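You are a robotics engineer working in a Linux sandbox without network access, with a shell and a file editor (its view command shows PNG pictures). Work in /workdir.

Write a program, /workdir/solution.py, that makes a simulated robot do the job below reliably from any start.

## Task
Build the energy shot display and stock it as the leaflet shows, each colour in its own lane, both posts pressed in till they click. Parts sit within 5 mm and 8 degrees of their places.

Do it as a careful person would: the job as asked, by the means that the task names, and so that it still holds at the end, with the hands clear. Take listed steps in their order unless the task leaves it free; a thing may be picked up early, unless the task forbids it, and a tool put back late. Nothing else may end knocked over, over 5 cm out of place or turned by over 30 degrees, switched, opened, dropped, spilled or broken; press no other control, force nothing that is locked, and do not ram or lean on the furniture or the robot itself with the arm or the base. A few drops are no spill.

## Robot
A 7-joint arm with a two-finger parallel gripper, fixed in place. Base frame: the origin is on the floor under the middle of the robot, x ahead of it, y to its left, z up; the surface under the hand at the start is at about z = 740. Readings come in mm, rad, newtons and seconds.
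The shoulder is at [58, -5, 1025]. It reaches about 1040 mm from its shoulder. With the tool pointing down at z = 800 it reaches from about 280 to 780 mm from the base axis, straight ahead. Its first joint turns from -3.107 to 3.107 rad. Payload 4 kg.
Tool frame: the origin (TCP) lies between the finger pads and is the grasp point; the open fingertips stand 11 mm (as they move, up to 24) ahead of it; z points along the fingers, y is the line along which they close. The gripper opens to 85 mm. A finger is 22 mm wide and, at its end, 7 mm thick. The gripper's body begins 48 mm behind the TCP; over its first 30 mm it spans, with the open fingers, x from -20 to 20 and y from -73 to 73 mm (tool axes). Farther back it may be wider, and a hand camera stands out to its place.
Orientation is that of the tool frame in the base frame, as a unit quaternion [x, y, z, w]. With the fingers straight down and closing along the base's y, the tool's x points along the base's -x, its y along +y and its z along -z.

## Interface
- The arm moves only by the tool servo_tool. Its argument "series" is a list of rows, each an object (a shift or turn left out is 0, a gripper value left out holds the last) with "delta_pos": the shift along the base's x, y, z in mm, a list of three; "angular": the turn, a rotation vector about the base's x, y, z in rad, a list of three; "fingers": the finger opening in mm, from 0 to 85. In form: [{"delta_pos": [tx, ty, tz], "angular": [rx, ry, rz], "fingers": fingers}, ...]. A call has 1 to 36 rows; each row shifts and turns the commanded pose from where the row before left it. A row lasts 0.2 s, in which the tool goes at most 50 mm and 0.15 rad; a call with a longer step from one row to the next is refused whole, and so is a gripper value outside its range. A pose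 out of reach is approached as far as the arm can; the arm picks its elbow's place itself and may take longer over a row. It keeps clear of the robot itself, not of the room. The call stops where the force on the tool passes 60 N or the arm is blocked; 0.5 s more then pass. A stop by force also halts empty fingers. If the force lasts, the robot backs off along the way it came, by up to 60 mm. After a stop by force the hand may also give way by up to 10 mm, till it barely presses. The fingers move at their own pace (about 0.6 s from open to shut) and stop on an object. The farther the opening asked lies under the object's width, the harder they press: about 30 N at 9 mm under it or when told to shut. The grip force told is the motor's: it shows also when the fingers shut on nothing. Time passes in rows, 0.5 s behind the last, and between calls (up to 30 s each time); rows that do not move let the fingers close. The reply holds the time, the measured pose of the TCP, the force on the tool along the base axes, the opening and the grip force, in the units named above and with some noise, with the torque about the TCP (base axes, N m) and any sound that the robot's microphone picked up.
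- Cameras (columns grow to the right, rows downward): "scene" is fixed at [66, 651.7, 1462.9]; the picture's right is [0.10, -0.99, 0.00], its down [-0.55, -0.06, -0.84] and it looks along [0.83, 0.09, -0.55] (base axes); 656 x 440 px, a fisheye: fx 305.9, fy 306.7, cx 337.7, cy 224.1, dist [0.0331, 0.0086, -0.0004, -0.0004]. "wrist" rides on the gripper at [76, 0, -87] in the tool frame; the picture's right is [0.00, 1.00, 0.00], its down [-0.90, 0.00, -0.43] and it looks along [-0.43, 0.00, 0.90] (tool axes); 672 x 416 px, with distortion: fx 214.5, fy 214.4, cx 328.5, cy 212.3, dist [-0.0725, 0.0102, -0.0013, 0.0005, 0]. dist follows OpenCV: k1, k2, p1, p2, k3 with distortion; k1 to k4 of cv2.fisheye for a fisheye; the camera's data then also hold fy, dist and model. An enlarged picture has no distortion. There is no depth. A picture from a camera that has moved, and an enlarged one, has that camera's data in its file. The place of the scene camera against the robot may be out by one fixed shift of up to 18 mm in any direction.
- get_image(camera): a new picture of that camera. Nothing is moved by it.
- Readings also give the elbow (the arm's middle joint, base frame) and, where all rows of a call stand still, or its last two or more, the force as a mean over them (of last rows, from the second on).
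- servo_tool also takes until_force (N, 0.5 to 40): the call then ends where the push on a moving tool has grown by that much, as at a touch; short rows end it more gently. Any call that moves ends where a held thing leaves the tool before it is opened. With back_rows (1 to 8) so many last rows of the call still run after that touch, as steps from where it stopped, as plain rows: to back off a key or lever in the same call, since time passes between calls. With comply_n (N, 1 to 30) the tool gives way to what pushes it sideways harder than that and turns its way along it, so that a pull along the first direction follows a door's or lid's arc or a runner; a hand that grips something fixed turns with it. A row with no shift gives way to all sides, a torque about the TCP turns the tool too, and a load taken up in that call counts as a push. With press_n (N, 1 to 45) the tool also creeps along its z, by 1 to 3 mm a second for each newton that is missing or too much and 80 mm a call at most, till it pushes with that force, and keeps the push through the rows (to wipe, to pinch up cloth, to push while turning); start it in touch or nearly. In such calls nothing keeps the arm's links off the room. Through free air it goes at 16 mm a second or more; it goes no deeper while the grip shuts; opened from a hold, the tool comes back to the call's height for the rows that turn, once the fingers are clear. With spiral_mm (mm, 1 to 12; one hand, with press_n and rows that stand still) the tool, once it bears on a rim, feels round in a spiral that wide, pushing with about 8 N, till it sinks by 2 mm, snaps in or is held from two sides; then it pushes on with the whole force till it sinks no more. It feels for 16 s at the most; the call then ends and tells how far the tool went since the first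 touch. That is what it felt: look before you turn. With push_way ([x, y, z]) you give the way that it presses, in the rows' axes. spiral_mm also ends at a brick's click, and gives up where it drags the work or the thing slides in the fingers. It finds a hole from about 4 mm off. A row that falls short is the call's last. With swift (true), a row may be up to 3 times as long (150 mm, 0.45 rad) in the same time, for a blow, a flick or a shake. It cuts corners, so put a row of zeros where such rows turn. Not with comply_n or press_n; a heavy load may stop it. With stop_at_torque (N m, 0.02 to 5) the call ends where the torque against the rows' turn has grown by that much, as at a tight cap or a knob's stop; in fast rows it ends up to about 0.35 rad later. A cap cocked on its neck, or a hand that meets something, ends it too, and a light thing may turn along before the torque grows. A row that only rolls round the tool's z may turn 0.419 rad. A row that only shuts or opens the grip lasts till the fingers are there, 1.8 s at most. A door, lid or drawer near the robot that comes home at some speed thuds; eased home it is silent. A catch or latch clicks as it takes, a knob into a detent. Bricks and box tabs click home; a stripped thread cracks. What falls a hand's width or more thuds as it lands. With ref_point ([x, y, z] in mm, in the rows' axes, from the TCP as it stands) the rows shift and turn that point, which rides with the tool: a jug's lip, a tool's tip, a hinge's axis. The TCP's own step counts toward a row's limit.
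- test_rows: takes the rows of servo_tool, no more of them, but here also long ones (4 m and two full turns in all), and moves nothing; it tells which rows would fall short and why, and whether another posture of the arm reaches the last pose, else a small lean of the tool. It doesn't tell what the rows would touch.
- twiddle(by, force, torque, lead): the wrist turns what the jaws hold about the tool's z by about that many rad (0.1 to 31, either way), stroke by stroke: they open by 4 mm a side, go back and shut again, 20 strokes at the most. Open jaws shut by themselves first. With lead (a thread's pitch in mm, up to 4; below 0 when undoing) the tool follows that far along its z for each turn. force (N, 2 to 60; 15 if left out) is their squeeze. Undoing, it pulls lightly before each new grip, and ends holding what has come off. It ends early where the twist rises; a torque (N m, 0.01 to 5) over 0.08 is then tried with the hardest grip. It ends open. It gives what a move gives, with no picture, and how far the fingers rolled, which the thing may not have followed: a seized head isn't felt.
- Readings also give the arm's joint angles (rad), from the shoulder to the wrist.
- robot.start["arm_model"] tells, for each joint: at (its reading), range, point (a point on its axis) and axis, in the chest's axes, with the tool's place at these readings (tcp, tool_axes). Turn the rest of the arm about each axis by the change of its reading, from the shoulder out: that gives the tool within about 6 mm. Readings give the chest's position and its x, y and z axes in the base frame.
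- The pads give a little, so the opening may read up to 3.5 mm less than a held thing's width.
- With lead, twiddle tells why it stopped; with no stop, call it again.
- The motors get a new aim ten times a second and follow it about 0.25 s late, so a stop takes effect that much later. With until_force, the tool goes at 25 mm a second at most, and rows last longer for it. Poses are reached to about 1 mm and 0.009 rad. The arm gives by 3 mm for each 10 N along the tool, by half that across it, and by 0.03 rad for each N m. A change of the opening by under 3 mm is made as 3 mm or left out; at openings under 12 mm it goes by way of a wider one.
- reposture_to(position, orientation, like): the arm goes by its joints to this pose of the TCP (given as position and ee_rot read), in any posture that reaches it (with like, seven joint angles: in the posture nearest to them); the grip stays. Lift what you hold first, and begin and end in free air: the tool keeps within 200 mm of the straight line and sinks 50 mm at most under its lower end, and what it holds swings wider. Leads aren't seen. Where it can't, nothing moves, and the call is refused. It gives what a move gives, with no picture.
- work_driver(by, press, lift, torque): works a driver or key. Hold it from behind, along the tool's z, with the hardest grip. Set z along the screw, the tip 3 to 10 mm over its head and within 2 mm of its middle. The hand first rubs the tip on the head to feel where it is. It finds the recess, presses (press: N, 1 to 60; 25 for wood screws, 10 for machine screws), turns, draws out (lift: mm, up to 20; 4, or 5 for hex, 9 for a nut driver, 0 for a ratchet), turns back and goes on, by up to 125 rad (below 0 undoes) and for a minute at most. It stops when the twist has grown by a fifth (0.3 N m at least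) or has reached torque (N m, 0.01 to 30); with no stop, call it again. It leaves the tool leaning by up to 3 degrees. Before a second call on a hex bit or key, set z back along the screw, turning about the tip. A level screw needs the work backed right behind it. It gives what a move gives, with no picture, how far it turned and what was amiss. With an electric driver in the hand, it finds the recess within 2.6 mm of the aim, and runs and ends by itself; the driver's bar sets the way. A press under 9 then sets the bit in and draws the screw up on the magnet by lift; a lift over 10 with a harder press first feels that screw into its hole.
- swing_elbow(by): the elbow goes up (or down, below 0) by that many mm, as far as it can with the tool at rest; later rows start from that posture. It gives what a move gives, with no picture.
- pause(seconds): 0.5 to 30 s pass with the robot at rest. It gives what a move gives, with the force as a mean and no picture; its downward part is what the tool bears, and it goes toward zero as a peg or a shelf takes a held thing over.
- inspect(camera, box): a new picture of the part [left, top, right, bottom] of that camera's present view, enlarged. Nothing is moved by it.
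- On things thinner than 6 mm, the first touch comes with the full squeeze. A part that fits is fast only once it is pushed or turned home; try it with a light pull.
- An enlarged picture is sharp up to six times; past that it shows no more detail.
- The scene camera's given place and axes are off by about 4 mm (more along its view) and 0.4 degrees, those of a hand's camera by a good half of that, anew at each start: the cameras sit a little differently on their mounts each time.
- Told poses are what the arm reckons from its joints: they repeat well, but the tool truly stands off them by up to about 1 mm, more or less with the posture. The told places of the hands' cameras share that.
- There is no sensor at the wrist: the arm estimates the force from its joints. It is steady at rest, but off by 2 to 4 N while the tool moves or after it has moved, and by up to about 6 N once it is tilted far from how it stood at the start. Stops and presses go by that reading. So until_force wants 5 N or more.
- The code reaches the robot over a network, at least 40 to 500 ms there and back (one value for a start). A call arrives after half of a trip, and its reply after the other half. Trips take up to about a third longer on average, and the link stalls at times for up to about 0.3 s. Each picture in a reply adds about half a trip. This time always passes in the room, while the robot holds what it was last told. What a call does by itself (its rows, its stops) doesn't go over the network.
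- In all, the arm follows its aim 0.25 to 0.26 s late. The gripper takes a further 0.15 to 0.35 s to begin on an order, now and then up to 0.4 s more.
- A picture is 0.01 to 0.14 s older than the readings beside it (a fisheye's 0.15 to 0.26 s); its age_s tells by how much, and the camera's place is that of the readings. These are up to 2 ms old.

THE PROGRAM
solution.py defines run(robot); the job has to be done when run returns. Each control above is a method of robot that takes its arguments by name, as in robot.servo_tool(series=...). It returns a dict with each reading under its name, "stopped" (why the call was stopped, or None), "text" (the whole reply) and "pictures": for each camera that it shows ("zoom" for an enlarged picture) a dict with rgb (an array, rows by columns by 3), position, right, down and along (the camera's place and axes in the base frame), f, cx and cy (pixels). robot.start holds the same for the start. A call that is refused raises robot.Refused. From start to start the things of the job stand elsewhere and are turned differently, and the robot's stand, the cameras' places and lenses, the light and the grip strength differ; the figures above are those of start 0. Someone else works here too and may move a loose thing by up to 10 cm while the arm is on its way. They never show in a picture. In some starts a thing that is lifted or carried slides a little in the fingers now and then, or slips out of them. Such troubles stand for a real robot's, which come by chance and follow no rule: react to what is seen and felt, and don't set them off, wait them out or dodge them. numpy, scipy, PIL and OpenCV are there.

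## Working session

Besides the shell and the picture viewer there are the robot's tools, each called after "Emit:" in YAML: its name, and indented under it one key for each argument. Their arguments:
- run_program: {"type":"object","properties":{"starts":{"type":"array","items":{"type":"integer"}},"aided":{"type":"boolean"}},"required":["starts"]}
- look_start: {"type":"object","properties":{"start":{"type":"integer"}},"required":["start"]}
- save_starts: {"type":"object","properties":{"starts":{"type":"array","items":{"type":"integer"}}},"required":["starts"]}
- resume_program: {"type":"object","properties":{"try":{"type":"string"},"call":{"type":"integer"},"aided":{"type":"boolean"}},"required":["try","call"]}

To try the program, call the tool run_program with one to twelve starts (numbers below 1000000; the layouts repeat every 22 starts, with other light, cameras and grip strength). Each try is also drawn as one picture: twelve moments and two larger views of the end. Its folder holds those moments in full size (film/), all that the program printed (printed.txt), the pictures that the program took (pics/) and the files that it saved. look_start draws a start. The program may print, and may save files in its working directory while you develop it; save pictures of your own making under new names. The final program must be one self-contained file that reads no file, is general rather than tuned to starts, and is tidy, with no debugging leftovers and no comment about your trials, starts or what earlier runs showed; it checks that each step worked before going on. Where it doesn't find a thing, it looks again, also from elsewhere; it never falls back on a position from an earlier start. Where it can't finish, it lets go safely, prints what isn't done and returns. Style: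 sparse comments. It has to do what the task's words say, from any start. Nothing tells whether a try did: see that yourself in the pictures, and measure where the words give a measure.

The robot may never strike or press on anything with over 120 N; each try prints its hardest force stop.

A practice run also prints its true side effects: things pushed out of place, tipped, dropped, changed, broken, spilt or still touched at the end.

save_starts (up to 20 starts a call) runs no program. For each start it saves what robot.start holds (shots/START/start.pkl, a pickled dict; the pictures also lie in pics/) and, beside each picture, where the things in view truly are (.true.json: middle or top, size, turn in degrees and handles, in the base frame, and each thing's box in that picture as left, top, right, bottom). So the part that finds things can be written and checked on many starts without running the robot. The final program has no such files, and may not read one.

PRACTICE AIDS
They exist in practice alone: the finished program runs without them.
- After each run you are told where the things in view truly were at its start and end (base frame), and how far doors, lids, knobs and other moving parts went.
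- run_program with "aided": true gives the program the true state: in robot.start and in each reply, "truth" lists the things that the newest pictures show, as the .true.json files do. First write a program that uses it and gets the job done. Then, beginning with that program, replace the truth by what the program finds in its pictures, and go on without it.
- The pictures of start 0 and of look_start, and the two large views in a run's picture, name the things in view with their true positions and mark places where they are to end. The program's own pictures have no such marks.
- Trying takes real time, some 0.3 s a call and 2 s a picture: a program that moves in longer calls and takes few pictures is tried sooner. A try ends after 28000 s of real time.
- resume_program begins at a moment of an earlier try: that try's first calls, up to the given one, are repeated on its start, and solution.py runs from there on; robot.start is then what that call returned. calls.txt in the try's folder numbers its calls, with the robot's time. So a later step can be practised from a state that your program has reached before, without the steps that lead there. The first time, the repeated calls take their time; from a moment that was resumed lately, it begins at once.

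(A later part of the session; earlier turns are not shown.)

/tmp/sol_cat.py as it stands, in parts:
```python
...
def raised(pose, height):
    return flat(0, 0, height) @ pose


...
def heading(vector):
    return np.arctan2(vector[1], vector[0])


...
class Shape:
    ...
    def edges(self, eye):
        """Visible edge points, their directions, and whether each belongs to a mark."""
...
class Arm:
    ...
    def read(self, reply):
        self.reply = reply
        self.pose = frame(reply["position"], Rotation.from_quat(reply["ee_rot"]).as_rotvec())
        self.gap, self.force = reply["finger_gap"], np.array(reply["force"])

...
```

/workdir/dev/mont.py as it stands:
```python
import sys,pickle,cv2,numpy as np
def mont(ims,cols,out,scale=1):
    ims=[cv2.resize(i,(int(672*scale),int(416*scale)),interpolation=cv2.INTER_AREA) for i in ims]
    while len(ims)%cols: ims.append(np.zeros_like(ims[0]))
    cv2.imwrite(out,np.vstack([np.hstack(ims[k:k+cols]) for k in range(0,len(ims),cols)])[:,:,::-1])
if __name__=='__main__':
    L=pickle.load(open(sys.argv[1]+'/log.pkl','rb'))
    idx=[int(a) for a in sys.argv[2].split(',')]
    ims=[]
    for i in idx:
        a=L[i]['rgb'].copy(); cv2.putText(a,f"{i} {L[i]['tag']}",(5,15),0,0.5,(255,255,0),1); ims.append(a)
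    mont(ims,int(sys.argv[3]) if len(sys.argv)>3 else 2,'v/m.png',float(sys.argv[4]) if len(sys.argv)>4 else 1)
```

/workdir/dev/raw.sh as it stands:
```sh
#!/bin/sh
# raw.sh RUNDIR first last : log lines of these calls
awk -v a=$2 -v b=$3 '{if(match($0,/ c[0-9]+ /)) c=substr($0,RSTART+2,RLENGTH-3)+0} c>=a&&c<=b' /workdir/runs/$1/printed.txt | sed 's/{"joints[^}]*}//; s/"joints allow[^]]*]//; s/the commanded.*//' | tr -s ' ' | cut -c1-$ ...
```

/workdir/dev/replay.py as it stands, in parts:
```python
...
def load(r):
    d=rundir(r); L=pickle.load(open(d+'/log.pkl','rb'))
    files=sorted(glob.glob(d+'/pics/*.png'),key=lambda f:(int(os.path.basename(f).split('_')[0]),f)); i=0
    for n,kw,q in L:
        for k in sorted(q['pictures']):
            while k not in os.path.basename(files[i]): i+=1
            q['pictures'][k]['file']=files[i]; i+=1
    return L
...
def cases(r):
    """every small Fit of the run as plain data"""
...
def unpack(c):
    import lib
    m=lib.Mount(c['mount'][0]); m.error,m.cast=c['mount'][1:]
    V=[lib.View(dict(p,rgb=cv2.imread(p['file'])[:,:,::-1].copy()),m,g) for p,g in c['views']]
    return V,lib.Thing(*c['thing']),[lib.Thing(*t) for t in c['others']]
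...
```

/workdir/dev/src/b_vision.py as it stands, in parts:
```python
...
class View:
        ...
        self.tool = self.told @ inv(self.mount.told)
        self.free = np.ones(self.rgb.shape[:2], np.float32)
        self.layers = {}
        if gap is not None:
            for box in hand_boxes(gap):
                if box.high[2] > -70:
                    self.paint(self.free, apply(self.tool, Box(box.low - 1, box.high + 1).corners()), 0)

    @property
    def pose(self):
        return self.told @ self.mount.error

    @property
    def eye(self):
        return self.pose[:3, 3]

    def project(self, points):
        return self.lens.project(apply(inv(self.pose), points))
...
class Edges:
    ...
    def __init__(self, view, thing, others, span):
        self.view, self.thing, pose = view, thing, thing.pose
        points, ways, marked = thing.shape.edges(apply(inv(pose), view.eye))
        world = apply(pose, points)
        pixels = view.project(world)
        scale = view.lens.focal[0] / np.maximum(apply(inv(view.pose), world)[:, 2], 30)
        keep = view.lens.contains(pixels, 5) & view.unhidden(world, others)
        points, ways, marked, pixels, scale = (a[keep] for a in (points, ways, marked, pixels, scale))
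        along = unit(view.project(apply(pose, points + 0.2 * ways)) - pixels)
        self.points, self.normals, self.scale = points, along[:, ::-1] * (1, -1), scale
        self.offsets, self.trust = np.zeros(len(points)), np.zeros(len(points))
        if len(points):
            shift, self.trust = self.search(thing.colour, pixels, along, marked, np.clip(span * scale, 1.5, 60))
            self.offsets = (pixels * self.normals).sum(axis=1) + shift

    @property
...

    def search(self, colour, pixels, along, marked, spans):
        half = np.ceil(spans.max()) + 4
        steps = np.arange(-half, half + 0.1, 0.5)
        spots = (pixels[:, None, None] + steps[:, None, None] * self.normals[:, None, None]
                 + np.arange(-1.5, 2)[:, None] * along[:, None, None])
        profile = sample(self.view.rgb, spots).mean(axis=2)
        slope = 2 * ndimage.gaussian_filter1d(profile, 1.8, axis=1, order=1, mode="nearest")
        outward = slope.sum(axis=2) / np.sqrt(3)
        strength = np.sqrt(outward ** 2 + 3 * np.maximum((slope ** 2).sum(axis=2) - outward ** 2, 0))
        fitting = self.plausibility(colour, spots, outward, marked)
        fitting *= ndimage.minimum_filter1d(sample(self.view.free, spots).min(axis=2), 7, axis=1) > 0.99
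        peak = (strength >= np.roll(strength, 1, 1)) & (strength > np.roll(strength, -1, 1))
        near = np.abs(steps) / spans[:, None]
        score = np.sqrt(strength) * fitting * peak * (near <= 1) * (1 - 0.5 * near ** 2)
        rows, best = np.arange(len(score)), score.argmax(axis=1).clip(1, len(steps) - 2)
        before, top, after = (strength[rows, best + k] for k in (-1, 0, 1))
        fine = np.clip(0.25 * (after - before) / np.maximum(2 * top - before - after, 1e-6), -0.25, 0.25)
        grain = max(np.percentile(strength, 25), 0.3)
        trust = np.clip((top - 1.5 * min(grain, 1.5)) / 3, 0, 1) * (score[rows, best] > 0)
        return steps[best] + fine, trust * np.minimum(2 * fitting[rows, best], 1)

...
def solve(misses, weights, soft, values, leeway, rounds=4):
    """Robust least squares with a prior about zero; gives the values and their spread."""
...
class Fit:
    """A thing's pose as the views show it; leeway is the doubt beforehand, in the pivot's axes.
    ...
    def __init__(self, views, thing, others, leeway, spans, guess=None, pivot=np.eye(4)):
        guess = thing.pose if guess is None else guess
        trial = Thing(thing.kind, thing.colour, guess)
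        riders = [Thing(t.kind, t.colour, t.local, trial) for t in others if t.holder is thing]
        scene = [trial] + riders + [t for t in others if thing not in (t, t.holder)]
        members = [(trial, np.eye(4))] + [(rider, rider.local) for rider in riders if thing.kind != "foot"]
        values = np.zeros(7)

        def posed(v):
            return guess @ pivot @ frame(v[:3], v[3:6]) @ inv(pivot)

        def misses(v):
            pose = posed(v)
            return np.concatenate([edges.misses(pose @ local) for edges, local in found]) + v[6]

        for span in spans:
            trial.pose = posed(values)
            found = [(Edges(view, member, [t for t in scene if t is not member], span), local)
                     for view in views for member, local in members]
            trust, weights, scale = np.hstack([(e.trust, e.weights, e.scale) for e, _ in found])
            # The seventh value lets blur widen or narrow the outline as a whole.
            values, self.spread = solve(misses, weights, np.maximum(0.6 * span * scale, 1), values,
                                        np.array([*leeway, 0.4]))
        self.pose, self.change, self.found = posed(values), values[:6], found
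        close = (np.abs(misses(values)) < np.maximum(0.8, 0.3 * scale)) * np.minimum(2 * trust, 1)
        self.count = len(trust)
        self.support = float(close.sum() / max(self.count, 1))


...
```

```bash
cd /workdir/dev && python3 - <<'E'
import replay,pickle,numpy as np
for s in range(20):
    d=pickle.load(open(f'/workdir/shots/{s}/start.pkl','rb')); print(s,d['joint angles'],d['elbow'],d['position'])
print([ (j['range']) for j in d['arm_model']['joints']] if 'joints' in d['arm_model'] else d['arm_model'])
for r in ('013:15','013:7','013:14','013:6'):
    L=replay.load(r); J=np.array([q['joint angles']+[q['elbow'][2]] for n,k,q in L if 'elbow' in q]); print(r,J.min(0),J.max(0))
E
python3 replay.py 013:7 48 1 1; cp ../v/m.png ../v/a.png;  python3 replay.py 013:6 122,124,c368,127 2 0.75
```

```text
0 [-0.38, 0.616, -0.929, 1.386, 0.492, 1.377, 2.59] [279.1, -96.0, 1371.0] [539.7, 71.0, 1004.9]
1 [0.983, 0.305, -0.01, 1.593, 0.003, 1.243, 2.149] [135.0, 102.1, 1426.0] [291.7, 355.4, 1015.0]
2 [0.41, 0.522, 0.782, 1.45, -0.37, 1.316, -2.745] [259.0, 78.2, 1386.9] [543.2, -34.0, 997.9]
3 [0.037, 0.246, 0.527, 1.592, -0.127, 1.337, -2.635] [166.1, -2.1, 1432.1] [436.1, -145.2, 1049.1]
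4 [-0.398, 0.421, -1.084, 1.559, 0.375, 1.389, 2.424] [209.8, -73.0, 1411.0] [439.1, 135.8, 1047.2]
5 [-0.548, 0.449, -1.114, 1.611, 0.41, 1.342, 2.519] [207.0, -100.0, 1407.0] [452.1, 84.1, 1028.4]
6 [-0.138, 0.468, 0.607, 1.269, -0.262, 1.482, -2.426] [250.0, -32.9, 1399.0] [491.0, -233.5, 1060.4]
7 [-0.49, 0.426, -1.138, 1.522, 0.387, 1.442, 2.478] [205.0, -87.0, 1410.0] [446.7, 109.9, 1062.5]
8 [0.463, 0.251, -0.281, 1.41, 0.068, 1.491, 2.402] [153.8, 41.1, 1433.0] [381.1, 257.0, 1098.7]
9 [0.29, 0.468, 0.778, 1.566, -0.34, 1.25, -2.597] [248.0, 49.1, 1397.9] [505.6, -99.5, 986.9]
10 [-0.017, 0.283, -0.586, 1.531, 0.159, 1.375, 2.56] [173.9, -7.8, 1430.0] [428.8, 166.7, 1060.3]
11 [0.089, 0.503, 0.73, 1.518, -0.346, 1.251, -2.454] [266.1, 12.1, 1391.8] [500.7, -172.4, 981.6]
12 [0.185, 0.213, 0.442, 1.48, -0.091, 1.47, -2.885] [151.0, 11.0, 1435.0] [455.3, -62.0, 1093.1]
13 [-0.667, 0.487, -1.452, 1.52, 0.483, 1.557, 2.368] [203.0, -127.0, 1399.9] [424.5, 97.6, 1089.9]
14 [-0.356, 0.407, -1.011, 1.559, 0.349, 1.368, 2.452] [209.1, -64.0, 1412.9] [443.1, 136.8, 1043.2]
15 [2.258, -0.733, 1.47, 1.587, 0.731, 1.627, 2.367] [243.9, -207.0, 1342.1] [465.3, 15.7, 1054.1]
16 [1.004, 0.274, -0.014, 1.415, 0.003, 1.454, 2.122] [125.9, 93.0, 1430.0] [284.0, 361.4, 1083.3]
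17 [1.166, 0.325, -0.024, 1.583, 0.009, 1.234, 1.95] [118.1, 121.0, 1424.0] [220.9, 399.5, 1010.8]
18 [0.016, 0.211, 0.312, 1.466, -0.065, 1.477, -2.845] [150.0, -4.0, 1435.9] [451.2, -89.0, 1096.0]
19 [1.309, 0.232, -0.042, 1.511, 0.01, 1.396, 1.789] [90.0, 92.2, 1434.0] [150.8, 396.0, 1070.9]
{'at': [1.309, 0.23213, -0.04259, 1.51215, 0.0096, 1.39644, 1.78914], 'range': [[-3.05433, 3.05433], [-2.19911, 2.19911], [-3.05433, 3.05433], [0.03491, 2.53073], [-3.05433, 3.05433], [-2.04204, 2.04204], [-3.05433, 3.05433]], 'point': [[60.0, 0.0, -128.4], [65.2, -1.4, 0.0], [83.9, 43.7, 204.7], [90.2, 91.9, 409.5], [128.5, 293.7, 373.6], [150.9, 395.6, 355.4], [150.8, 395.8, 187.9]], 'axis': [[0.0, 0.0, 1.0], [-0.9659, 0.2588, 0.0], [-0.0595, -0.2223, -0.9732], [-0.9758, 0.2185, 0.0098], [-0.2136, -0.9616, 0.1725], [-0.9762, 0.2169, 0.0003], [0.0001, -0.001, 1.0]], 'slides': [False, False, False, False, False, False, False], 'tcp': [150.7, 395.9, 45.9], 'tool_axes': [[-1.0, 0.0003, 0.0001], [0.0003, 1.0, 0.001], [-0.0001, 0.001, -1.0]]}
013:15 [ 1.3530e+00 -1.5530e+00  1.2040e+00  4.4000e-02  2.5000e-01  5.9700e-01
 -2.4430e+00  1.0379e+03] [ 3.0650e+00 -2.6200e-01  2.3630e+00  2.4000e+00  1.4770e+00  1.8900e+00
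  2.3670e+00  1.4329e+03]
013:7 [-1.0650e+00  1.5500e-01 -1.3020e+00  5.9200e-01  9.4000e-02  3.5100e-01
 -2.0940e+00  1.1899e+03] [ 7.470e-01  1.180e+00 -5.000e-03  2.379e+00  9.290e-01  1.531e+00
  2.478e+00  1.441e+03]
013:14 [-3.5600e-01  3.4900e-01 -1.1750e+00  3.7200e-01 -2.6200e-01 -6.3000e-02
 -2.0530e+00  1.0669e+03] [1.719e+00 1.484e+00 7.300e-01 2.218e+00 9.770e-01 1.564e+00 2.452e+00
 1.421e+03]
013:6 [-1.0400e+00  3.0200e-01 -7.9600e-01  3.9400e-01 -2.6200e-01  3.0900e-01
 -2.4260e+00  1.1609e+03] [9.7000e-01 1.2390e+00 6.0700e-01 2.3700e+00 5.8600e-01 1.5740e+00
 2.1730e+00 1.4271e+03]
48 ('bottle', 'orange') 278 0.37 [-5.55  4.    0.  ] [0.   0.   0.03]
122 ('post', 'grey') 258 0.84 [-2.06 -0.31  1.5 ] [-0.08  1.23  0.03]
124 ('foot', 'black') 125 0.6 [1.48 1.01 0.  ] [0.   0.   0.01]Traceback (most recent call last):
  File "/workdir/dev/replay.py", line 52, in <module>
    q=load(a[1])[int(grp[1:])][2]; im=np.uint8(255*(list(withrgb(q)['pictures'].values())[0]['rgb']/255)**0.75)
                                                    ~~~~~~~~~~~~~~~~~~~~~~~~~~~~~~~~~~~~~^^^
IndexError: list index out of range
```

View /workdir/v/a.png

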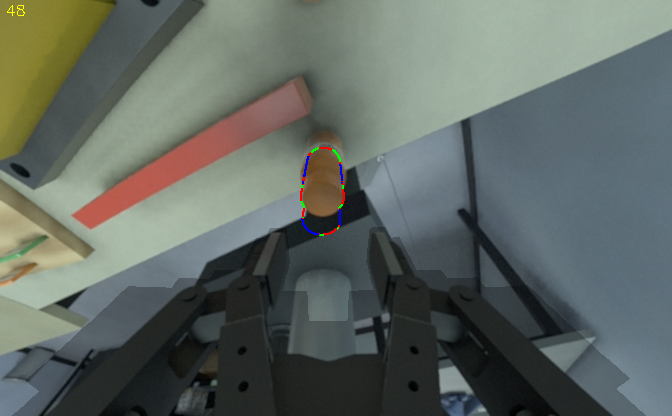

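View /workdir/v/m.png

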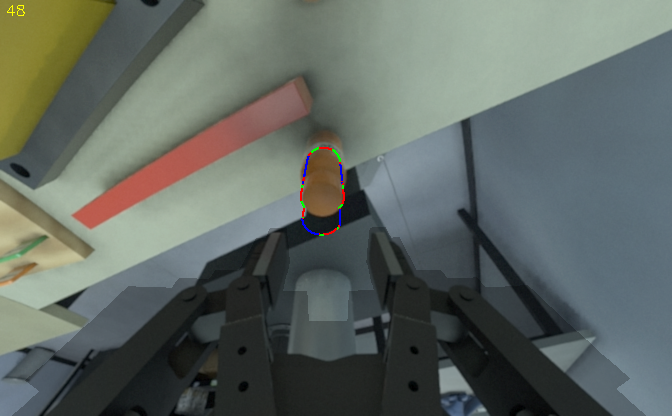

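```bash
cd /workdir/dev && python3 - <<'E'
import replay,pickle,numpy as np
from scipy.spatial.transform import Rotation as R
np.set_printoptions(precision=1,suppress=True,linewidth=200)
for r in ('013:8','013:17'):
    L=replay.load(r); line=''
    for i,(n,kw,q) in enumerate(L):
        if 'ee_rot' in q: P=np.array(q['position']); M=R.from_quat(q['ee_rot']).as_matrix(); F=q['finger_force']; g=q['finger_gap']
        if F<5 and line: print(line); line=''
        if q['pictures'] and F>5:
            t=min(q['truth'],key=lambda t:np.linalg.norm(t['centre']-P))
            if np.linalg.norm(t['centre']-P)<70: line+=('' if line else t['name'][:9])+' c%d %s t%d g%.1f F%.0f|'%(i,M.T@(t['centre']-P),t['tilt'],g,F)
    print(line)
E
./raw.sh 013_start8 236 240; python3 replay.py 013:8 c28,c32,c63,c67,c74,c85,c89,c79 4 0.55; sed -i 's/        if grp\[0\]==.c.:/        if grp[0]=="c":\n            L=load(a[1]); j=int(grp[1:])\n            while not L[j][2]["pictures"]: j+=1\n            grp="c%d"%j/' replay.py;  python3 replay.py 013:8 c28,c32,c62,c66,c74,c85,c89,c78 4 0.55
```

```text
yellow pa c29 [-1.   0.2 41.4] t0 g4.8 F30| c31 [-2.9  0.2 41.5] t0 g4.8 F31| c33 [-2.3 -0.1 41.8] t0 g4.8 F30| c34 [-2.3 -0.1 41.8] t0 g4.8 F30|
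lane divi c46 [ 0.1  0.1 21.9] t0 g4.8 F30| c48 [ 0.1 -0.1 20.9] t0 g4.8 F30| c50 [-0.   0.3 21.9] t0 g4.8 F30| c51 [-0.   0.3 20.9] t0 g4.8 F30|
lane divi c63 [ 0.2  0.  36.8] t0 g4.8 F30| c65 [ 0.1  0.8 36.6] t0 g4.8 F30| c67 [-0.5  0.  37.3] t0 g4.8 F30| c68 [-0.5  0.  37.3] t0 g4.8 F30| c74 [ 1.2  0.2 36.6] t8 g4.8 F30|
lane divi c86 [-2.  -0.1 21.1] t0 g4.8 F30| c88 [-2.6  0.7 23.7] t1 g4.8 F30| c90 [-3.2  0.4 23.6] t1 g4.8 F30| c91 [-3.2  0.4 23.6] t1 g4.8 F30|
lane divi c103 [-6.5  0.4 20.2] t0 g4.8 F30| c105 [-7.   0.3 20.5] t0 g4.8 F30| c107 [-8.  -0.1 20.3] t0 g4.8 F30| c108 [-8.  -0.1 20.3] t0 g4.8 F30|
orange sh c120 [-1.4  0.5 19.6] t0 g32.4 F26| c122 [-1.6 -0.5 19.3] t0 g32.4 F26| c124 [-1.7 -0.1 18.6] t0 g32.4 F26| c125 [-1.7 -0.1 18.6] t0 g32.4 F26|
green sho c137 [-1.4  0.  19.8] t0 g32.9 F26| c139 [-1.1  0.6 18.8] t0 g32.9 F26| c141 [-0.9  0.1 18.4] t0 g32.9 F26| c142 [-0.9  0.1 18.4] t0 g32.9 F26|
orange sh c171 [ 0.1  0.2 19.5] t0 g32.4 F25| c173 [-0.1  0.3 19.4] t0 g32.4 F25| c175 [ 0.3  0.  19.8] t0 g32.4 F26| c176 [ 0.3  0.  19.8] t0 g32.4 F26|
green sho c188 [-2.4 -0.3 28.7] t0 g32.4 F25| c190 [-2.6 -0.2 27.8] t0 g32.4 F25| c192 [-2.2  0.6 27.6] t0 g32.4 F25| c193 [-2.2  0.6 27.6] t0 g32.4 F25|
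orange sh c222 [-7.7  0.3 17.5] t0 g32.4 F29| c224 [-7.4  0.4 17.1] t0 g32.4 F28| c226 [-7.5  0.1 17.2] t0 g32.4 F28| c227 [-7.5  0.1 17.2] t0 g32.4 F28|
green sho c239 [-9.1  0.1 26.6] t0 g32.4 F25|

yellow pa c29 [-41.4  -0.6   9.5] t0 g4.8 F41| c31 [-40.8  -0.   10.3] t0 g4.8 F41| c33 [-41.6   0.   11.7] t3 g4.8 F41| c34 [-41.6   0.   11.7] t3 g4.8 F41|
lane divi c48 [-0.6 -0.2 22.9] t0 g4.8 F42| c50 [-0.5 -0.6 22.1] t1 g4.8 F40| c52 [ 0.2 -0.1 22.2] t0 g4.8 F41| c53 [ 0.2 -0.1 22.2] t0 g4.8 F41|
lane divi c65 [ 0.3  0.2 21.9] t0 g4.8 F41| c67 [-0.2 -0.5 27.4] t0 g4.8 F41| c69 [ 0.5 -0.1 27.4] t0 g4.8 F41| c70 [ 0.5 -0.1 27.4] t0 g4.8 F41|
lane divi c83 [-0.8  0.3 23.3] t0 g4.8 F42| c85 [-0.4 -0.2 23.1] t0 g4.8 F42| c87 [-0.2 -0.6 23.2] t0 g4.8 F41| c88 [-0.2 -0.6 22.2] t0 g4.8 F41|
lane divi c100 [-15.2  -0.1  16.5] t0 g5.3 F41| c102 [-14.5  -0.3  16.3] t0 g5.3 F41| c104 [-14.   -0.5  17. ] t0 g5.3 F41| c105 [-14.   -0.5  17. ] t0 g5.3 F41|
orange sh c117 [-1.1 -0.4 20.2] t0 g31.9 F34| c119 [-0.8 -0.3 19.5] t1 g31.9 F34| c121 [-0.4 -0.1 19.9] t0 g31.9 F34| c122 [-0.4 -0.1 18.9] t0 g31.9 F34|
green sho c134 [-1.1 -0.5 19.6] t0 g31.9 F34| c136 [-1.8 -0.2 19.8] t0 g31.9 F34| c138 [-1.2  0.3 19.1] t0 g31.9 F34| c139 [-1.2  0.3 19.1] t0 g31.9 F34|
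orange sh c168 [-0.9  0.1 19.8] t0 g32.5 F34| c170 [-1.   0.3 19.9] t0 g32.5 F34| c172 [-0.7 -0.2 19.2] t0 g32.5 F34| c173 [-0.7 -0.2 19.2] t0 g32.5 F34|
green sho c185 [-6.6 -0.3 27. ] t0 g31.9 F34|

 c236 544s servo 13 {'until_force': 10} [725.9, 365.5, 823.2] F [0.1, -0.1, 0.5] g 50.4 0.2 
 c237 545s servo 3 [725.9, 365.6, 823.7] F [0.2, -0.1, 0.6] g 32.4 25.2 
 held [-0.31 -0. 0.79]
 c238 547s servo 5 [725.8, 365.4, 853.1] F [1.4, 0.5, 1.3] g 32.4 25.4 
 c240 550s servo 17 [674.1, 379.2, 953.9] F [-0.6, -0.5, 0.7] g 23.7 0.0 stopped in row 5: the held thing left the tool 
 TROUBLE stopped in row 5: the held thing left the tool; 
not done: stopped in row 5: the held thing left the tool; 
cpu 54 clock 549.6
 .Traceback (most recent call last):
  File "/workdir/dev/replay.py", line 52, in <module>
    q=load(a[1])[int(grp[1:])][2]; im=np.uint8(255*(list(withrgb(q)['pictures'].values())[0]['rgb']/255)**0.75)
                                                    ~~~~~~~~~~~~~~~~~~~~~~~~~~~~~~~~~~~~~^^^
IndexError: list index out of range
```

View /workdir/v/m.png

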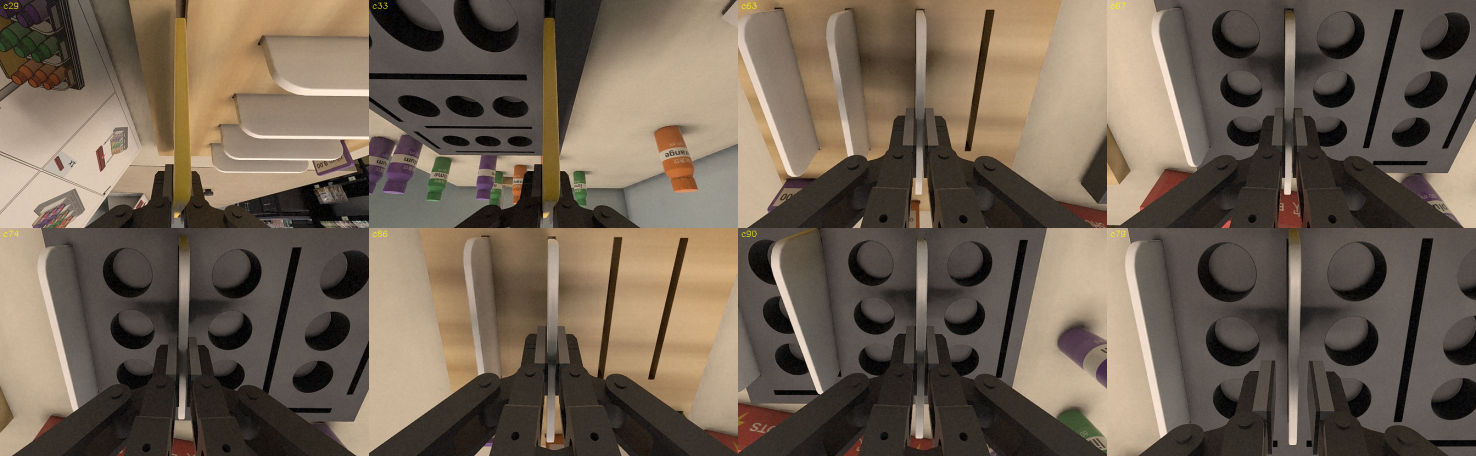

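```bash
cd /workdir/dev && python3 - <<'E'
import glob,pickle,numpy as np
for d in sorted(glob.glob('/workdir/runs/01[23]*')):
    L=pickle.load(open(d+'/log.pkl','rb')); known={}
    for i,(n,kw,q) in enumerate(L[:24]):
        for t in q.get('truth',[]):
            k=known.setdefault(t['name'],[])
            if all(np.linalg.norm(np.subtract(c,t['centre']))>2 for _,c in k): k.append((i,t['centre']))
    print(d[-11:],{n:k for n,k in known.items() if len(k)>(4 if 'divider' in n else 3 if 'bottle' in n else 2 if 'post' in n else 1)},end='; ')
print(known.keys())
E
python3 - <<'E'
import sys; sys.path.insert(0,'/workdir/dev')
import cv2,glob
from mont import mont
f=sorted(glob.glob('/workdir/runs/013_start17/film/*'));print([x.split('/')[-1] for x in f])
E
```

```text
/012_start0 {}; /012_start1 {}; /012_start2 {}; /012_start3 {}; /012_start4 {}; /012_start5 {}; 013_start10 {}; 013_start13 {}; 013_start14 {}; 013_start15 {}; 013_start17 {}; 013_start19 {}; /013_start6 {}; /013_start7 {}; /013_start8 {}; /013_start9 {}; dict_keys(['display foot', 'lane divider', 'yellow panel', 'header sign', 'orange price tag', 'orange shot bottle', 'green price tag', 'green shot bottle', 'purple price tag'])
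['00_0s.png', '01_22s.png', '02_42s.png', '03_102s.png', '04_124s.png', '05_148s.png', '06_175s.png', '07_207s.png', '08_244s.png', '09_311s.png', '10_367s.png', '11_407s.png']
```

```bash
cd /workdir/dev
python3 - <<'E'
p='src/b_vision.py'; s=open(p).read()
a=s.index('    @property\n    def weights'); b=s.index('    def search(')
s=s[:a]+s[b:]
s=s.replace('''        self.offsets, self.trust = np.zeros(len(points)), np.zeros(len(points))
''','''        self.offsets, self.trust = np.zeros(len(points)), np.zeros(len(points))
        # Points along one straight edge share their errors, so together they count as a few.
        sectors = np.int32(np.round(heading(along.T) * 8 / np.pi)) % 16
        self.shares = 1 / (1 + np.bincount(sectors, minlength=16)[sectors] / 12)
''')
s=s.replace("trust, weights, scale = np.hstack([(e.trust, e.weights, e.scale) for e, _ in found])","trust, shares, scale = np.hstack([(edges.trust, edges.shares, edges.scale) for edges, _ in found])")
s=s.replace("solve(misses, weights, np.maximum(0.6 * span * scale, 1), values,\n","solve(misses, trust * shares, np.maximum(0.6 * span * scale, 1), values,\n")
s=s.replace("self.support = float(close.sum() / max(self.count, 1))","self.support = float(close @ shares / max(shares.sum(), 1))")
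open(p,'w').write(s)
E
cat > t_slide.py <<'E'
import lib,replay,collections
from lib import *
res=collections.defaultdict(list)
for r in ('013:6','013:8','013:9','013:14','013:19','013:7'):
  for i,c in enumerate(replay.cases(r)):
    if c['held'] and c['thing'][0] in('bottle','post','tag') and (c['thing'][0]!='bottle' or i%2):
        V,th,O=replay.unpack(c); piv=c['k']['pivot']
        F=[Fit(V,th,O,(0.7,0.3,0.7,0,0.01,0),(2,1,0.6),raised(th.pose,-s),piv) for s in range(-21,22,3)]
        res[th.kind].append([f.support for f in F]); print(r,i,th.kind[:3],' '.join('%2d'%min(99,100*f.support) for f in F),F[7].change[:3])
E
python3 t_slide.py 2>&1 | sort -k3,3 -s
```

```text
013:6 51 bot 11  9 10 17 32 35 44 54 77 14  7  7 16 11 12 [-0.74  0.02 -0.04]
013:6 61 bot 21 22 18 22 27 38 50 63 77 47 16 16 17 17 15 [-0.41  0.05  0.2 ]
013:6 71 bot 28 29 28 14 27 37 50 76 60 59 18 13 16 19 24 [-0.28  0.07  0.44]
013:6 81 bot 22 23 25 29 20 40 50 77 89 87 27 17 20 34 26 [-0.21  0.12  0.36]
013:6 91 bot 19 22 22 20 17 50 52 56 67 73 20 12  9 17 21 [-0.32 -0.03  0.11]
013:8 51 bot 26 23 26 10 34 46 55 90 87 14 20 15 18 22 31 [-0.87  0.15  0.21]
013:8 61 bot 23 22 28 23 38 46 46 79 86 16 15  9 12 33 34 [-0.91  0.36  0.17]
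013:8 71 bot 31 28 32 19 16 31 59 66 48 29 19 22 13 25 32 [-0.64  0.15 -0.16]
013:8 81 bot 38 40 40 41 44 54 67 74 65 63 58 54 26 42 38 [-0.73  0.41 -0.12]
013:9 51 bot 25 23 25 22 39 42 53 94 92 17 16 11  7  7  9 [-1.23 -0.01  0.16]
013:9 61 bot 34 27 27 23 14 43 51 92 91 86 29 24  9 37 28 [-0.37 -0.16  0.5 ]
013:9 71 bot 34 26 26 16 15 24 37 55 49 47 25 22 20 21 30 [-0.44 -0.08  0.32]
013:9 81 bot 27 34 32 32 26 46 59 88 89 88 29 22 17 31 25 [-0.46  0.02  0.35]
013:9 91 bot 34 30 14 21 41 46 60 81 86 88 35 25 19 31 34 [-0.46 -0.05  0.27]
013:14 51 bot 36 19 22 25 19 36 49 65 89 87 27 22 17  7 25 [-0.19  0.09  0.5 ]
013:14 61 bot 33 29 27 27 19 36 46 79 88 86 22 16 16 19 13 [-0.34  0.08  0.42]
013:14 71 bot 31 28 30 13 21 23 35 62 60 49 23 20 18 16 23 [-0.37 -0.06  0.4 ]
013:14 81 bot 31 20 15 31 40 47 56 81 87 82 68 23 23 31 38 [-0.48  0.09  0.25]
013:14 91 bot 41 26 22 26 20 39 48 75 85 83 15 17 23 13 17 [-0.4   0.22  0.29]
013:19 51 bot 37 26 24 30 23 37 41 55 73 84 24 18 18 19 20 [-0.14 -0.05  0.25]
013:19 61 bot 35 23 12 16 20 30 35 50 69 83 16 11 12 14 18 [-0.15  0.    0.18]
013:19 71 bot 30 26 17 29 21 31 33 65 55 61 45 17 18 25 23 [ 0.06 -0.01  0.37]
013:19 81 bot 17 16 16 20 26 33 55 76 86 87 25 19 21 19 26 [-0.31 -0.03  0.27]
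013:19 91 bot 15 13 12 11 41 45 61 80 83 81 65 60 22 34 40 [-0.14 -0.06  0.39]
013:7 57 bot 22 16 23 23 43 46 57 88 91 86 25 21 23 36 40 [-0.47  0.01  0.29]
013:7 67 bot 36 16 16 20 30 41 48 71 60 62 24 11  9 13 18 [-0.4   0.03  0.04]
013:7 77 bot 33 20 41 47 51 59 73 79 79 66 62 57 25 38 41 [-0.37 -0.11  0.12]
013:7 87 bot 18 15 17  9 28 46 57 72 88 33 13 11 13 18 24 [-0.65  0.02  0.21]
013:6 115 pos 58 59 60 58 68 95 93 94 93 63 64 64 57 58 54 [-0.14 -0.21  0.04]
013:6 121 pos 36 41 40 74 76 73 75 73 67 68 42 50 51 40 51 [-0.19 -0.03 -0.1 ]
013:9 115 pos 51 46 48 59 75 76 78 76 82 40 42 40 38 36 40 [-0.29 -0.1  -0.08]
013:9 121 pos 47 46 47 48 75 75 77 78 40 39 41 43 43 37 45 [-0.36 -0.14 -0.1 ]
013:14 115 pos 57 68 68 63 97 97 97 97 97 53 57 53 52 39 47 [-0.26  0.01 -0.06]
013:14 121 pos 45 53 56 81 80 82 82 86 57 57 56 44 40 40 57 [-0.4   0.26 -0.16]
013:19 115 pos 59 59 50 56 56 88 88 87 87 72 61 61 65 57 53 [ 0.1  -0.    0.03]
013:19 121 pos 44 51 52 52 72 73 77 82 83 43 50 46 42 47 41 [-0.16  0.15  0.  ]
013:7 111 pos 59 58 59 58 45 71 74 76 51 50 55 47 39 34 34 [-0.23 -0.11 -0.05]
013:7 117 pos 56 50 60 60 83 83 83 83 85 52 50 49 41 40 36 [-0.3  -0.01 -0.1 ]
013:6 97 tag 10 25 43 51 54 56 69 89 90 49 60 60 31 46 42 [-0.32  0.03  0.46]
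013:6 103 tag 18 32 42 49 55 57 89 87 84 47 62 61 38 44 45 [-0.6   0.05  0.4 ]
013:6 109 tag 13 25 41 37 51 49 86 90 78 46 60 56 35 43 36 [-0.37 -0.04  0.36]
013:9 97 tag  4 20 37 45 51 43 94 93 48 46 60 60 37 47 42 [-0.62  0.04  0.27]
013:9 103 tag  4 13 36 45 51 60 90 90 45 47 60 60 38 41 39 [-1.06  0.05 -0.02]
013:9 109 tag  5 17 30 36 43 73 88 85 42 35 54 59 30 36 33 [-1.24  0.26  0.84]
013:14 97 tag  5 22 33 47 52 53 88 90 50 44 45 44 34 43 40 [-0.44  0.07  0.48]
013:14 103 tag  7 14 31 38 50 49 90 90 49 48 60 59 38 43 43 [-0.62  0.02  0.33]
013:14 109 tag  5 22 27 42 49 48 89 87 42 42 59 45 36 46 41 [-0.78  0.12  0.37]
013:19 97 tag  9 24 41 48 53 56 68 87 91 46 52 44 36 46 42 [ 0.06 -0.01  0.71]
013:19 103 tag  7 21 38 48 51 55 61 85 79 40 61 46 37 45 45 [-0.91  0.23  1.21]
013:19 109 tag 15 26 42 45 51 55 68 95 93 65 63 49 44 40 50 [-0.66  0.19  1.57]
013:7 93 tag 10 34 44 47 53 85 81 88 47 46 47 47 37 45 41 [-0.82 -0.02  0.21]
013:7 99 tag  5 24 40 40 42 70 74 90 38 46 56 60 28 35 38 [-0.81  0.11  0.53]
013:7 105 tag 11 27 43 46 42 63 75 88 38 36 61 47 26 32 25 [-1.37  0.08  0.71]
```

```bash
cd /workdir && ls -la dev dev/src && cat dev/build.sh && wc -l dev/src/*
```

```text
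dev:
total 328
drwxr-xr-x 3 agent agent  4096 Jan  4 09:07 .
drwxr-xr-x 9 agent agent  4096 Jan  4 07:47 ..
-rwxr-xr-x 1 agent agent   246 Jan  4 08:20 brief.sh
-rwxr-xr-x 1 agent agent   195 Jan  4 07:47 build.sh
-rw-r--r-- 1 agent agent  6602 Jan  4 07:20 cal.pkl
-rw-r--r-- 1 agent agent  1999 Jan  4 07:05 cam0.py
-rw-r--r-- 1 agent agent  2436 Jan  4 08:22 lib.py
-rw-r--r-- 1 agent agent   700 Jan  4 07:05 mont.py
-rw-r--r-- 1 agent agent   278 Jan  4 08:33 mount.pkl
-rw-r--r-- 1 agent agent 16654 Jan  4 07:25 old_b_vision.txt
-rwxr-xr-x 1 agent agent   293 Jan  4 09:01 raw.sh
-rw-r--r-- 1 agent agent  3298 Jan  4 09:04 replay.py
drwxr-xr-x 2 agent agent  4096 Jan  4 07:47 src
-rw-r--r-- 1 agent agent  1779 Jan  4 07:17 t_cal.py
-rw-r--r-- 1 agent agent  1349 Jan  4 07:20 t_col.py
-rw-r--r-- 1 agent agent  1795 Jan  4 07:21 t_col2.py
-rw-r--r-- 1 agent agent  1474 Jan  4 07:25 t_det.py
-rw-r--r-- 1 agent agent  1614 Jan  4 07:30 t_dims.py
-rw-r--r-- 1 agent agent  1590 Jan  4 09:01 t_events.py
-rw-r--r-- 1 agent agent   584 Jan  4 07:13 t_foot.py
-rw-r--r-- 1 agent agent  1448 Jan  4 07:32 t_leaf.py
-rw-r--r-- 1 agent agent   987 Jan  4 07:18 t_pad.py
-rw-r--r-- 1 agent agent  2927 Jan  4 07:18 t_pad2.py
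-rw-r--r-- 1 agent agent  1812 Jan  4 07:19 t_pad3.py
-rw-r--r-- 1 agent agent  1034 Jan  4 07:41 t_plan.py
-rw-r--r-- 1 agent agent   502 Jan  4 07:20 t_prep.py
-rw-r--r-- 1 agent agent   957 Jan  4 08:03 t_prof.py
-rw-r--r-- 1 agent agent  1192 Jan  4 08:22 t_rack.py
-rw-r--r-- 1 agent agent  1092 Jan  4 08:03 t_servo.py
-rw-r--r-- 1 agent agent   583 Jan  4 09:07 t_slide.py
-rw-r--r-- 1 agent agent  1067 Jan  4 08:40 t_stock.py
-rw-r--r-- 1 agent agent   515 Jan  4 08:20 t_truth.py
-rw-r--r-- 1 agent agent 86354 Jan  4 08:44 things.pkl
-rw-r--r-- 1 agent agent 80725 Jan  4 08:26 things_old.pkl
-rw-r--r-- 1 agent agent  2147 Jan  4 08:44 x_log.py
-rw-r--r-- 1 agent agent  1243 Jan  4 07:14 x_survey.py
-rw-r--r-- 1 agent agent  2814 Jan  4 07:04 xlib.py

dev/src:
total 72
drwxr-xr-x 2 agent agent  4096 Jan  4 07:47 .
drwxr-xr-x 3 agent agent  4096 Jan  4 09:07 ..
-rw-r--r-- 1 agent agent 12453 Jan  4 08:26 a_geometry.py
-rw-r--r-- 1 agent agent 16709 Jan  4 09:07 b_vision.py
-rw-r--r-- 1 agent agent  7441 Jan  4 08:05 c_arm.py
-rw-r--r-- 1 agent agent  5415 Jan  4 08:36 d_bench.py
-rw-r--r-- 1 agent agent  3404 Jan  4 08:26 e_plan.py
-rw-r--r-- 1 agent agent  7141 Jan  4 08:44 f_job.py
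#!/bin/sh
cd /workdir/dev
if [ "$1" = final ]; then cat src/*.py > ../solution.py; else cat src/*.py x_log.py $1 > ../solution.py; fi
python3 -m py_compile ../solution.py && wc -l ../solution.py
  308 dev/src/a_geometry.py
  324 dev/src/b_vision.py
  177 dev/src/c_arm.py
  108 dev/src/d_bench.py
   74 dev/src/e_plan.py
  150 dev/src/f_job.py
 1141 total
```

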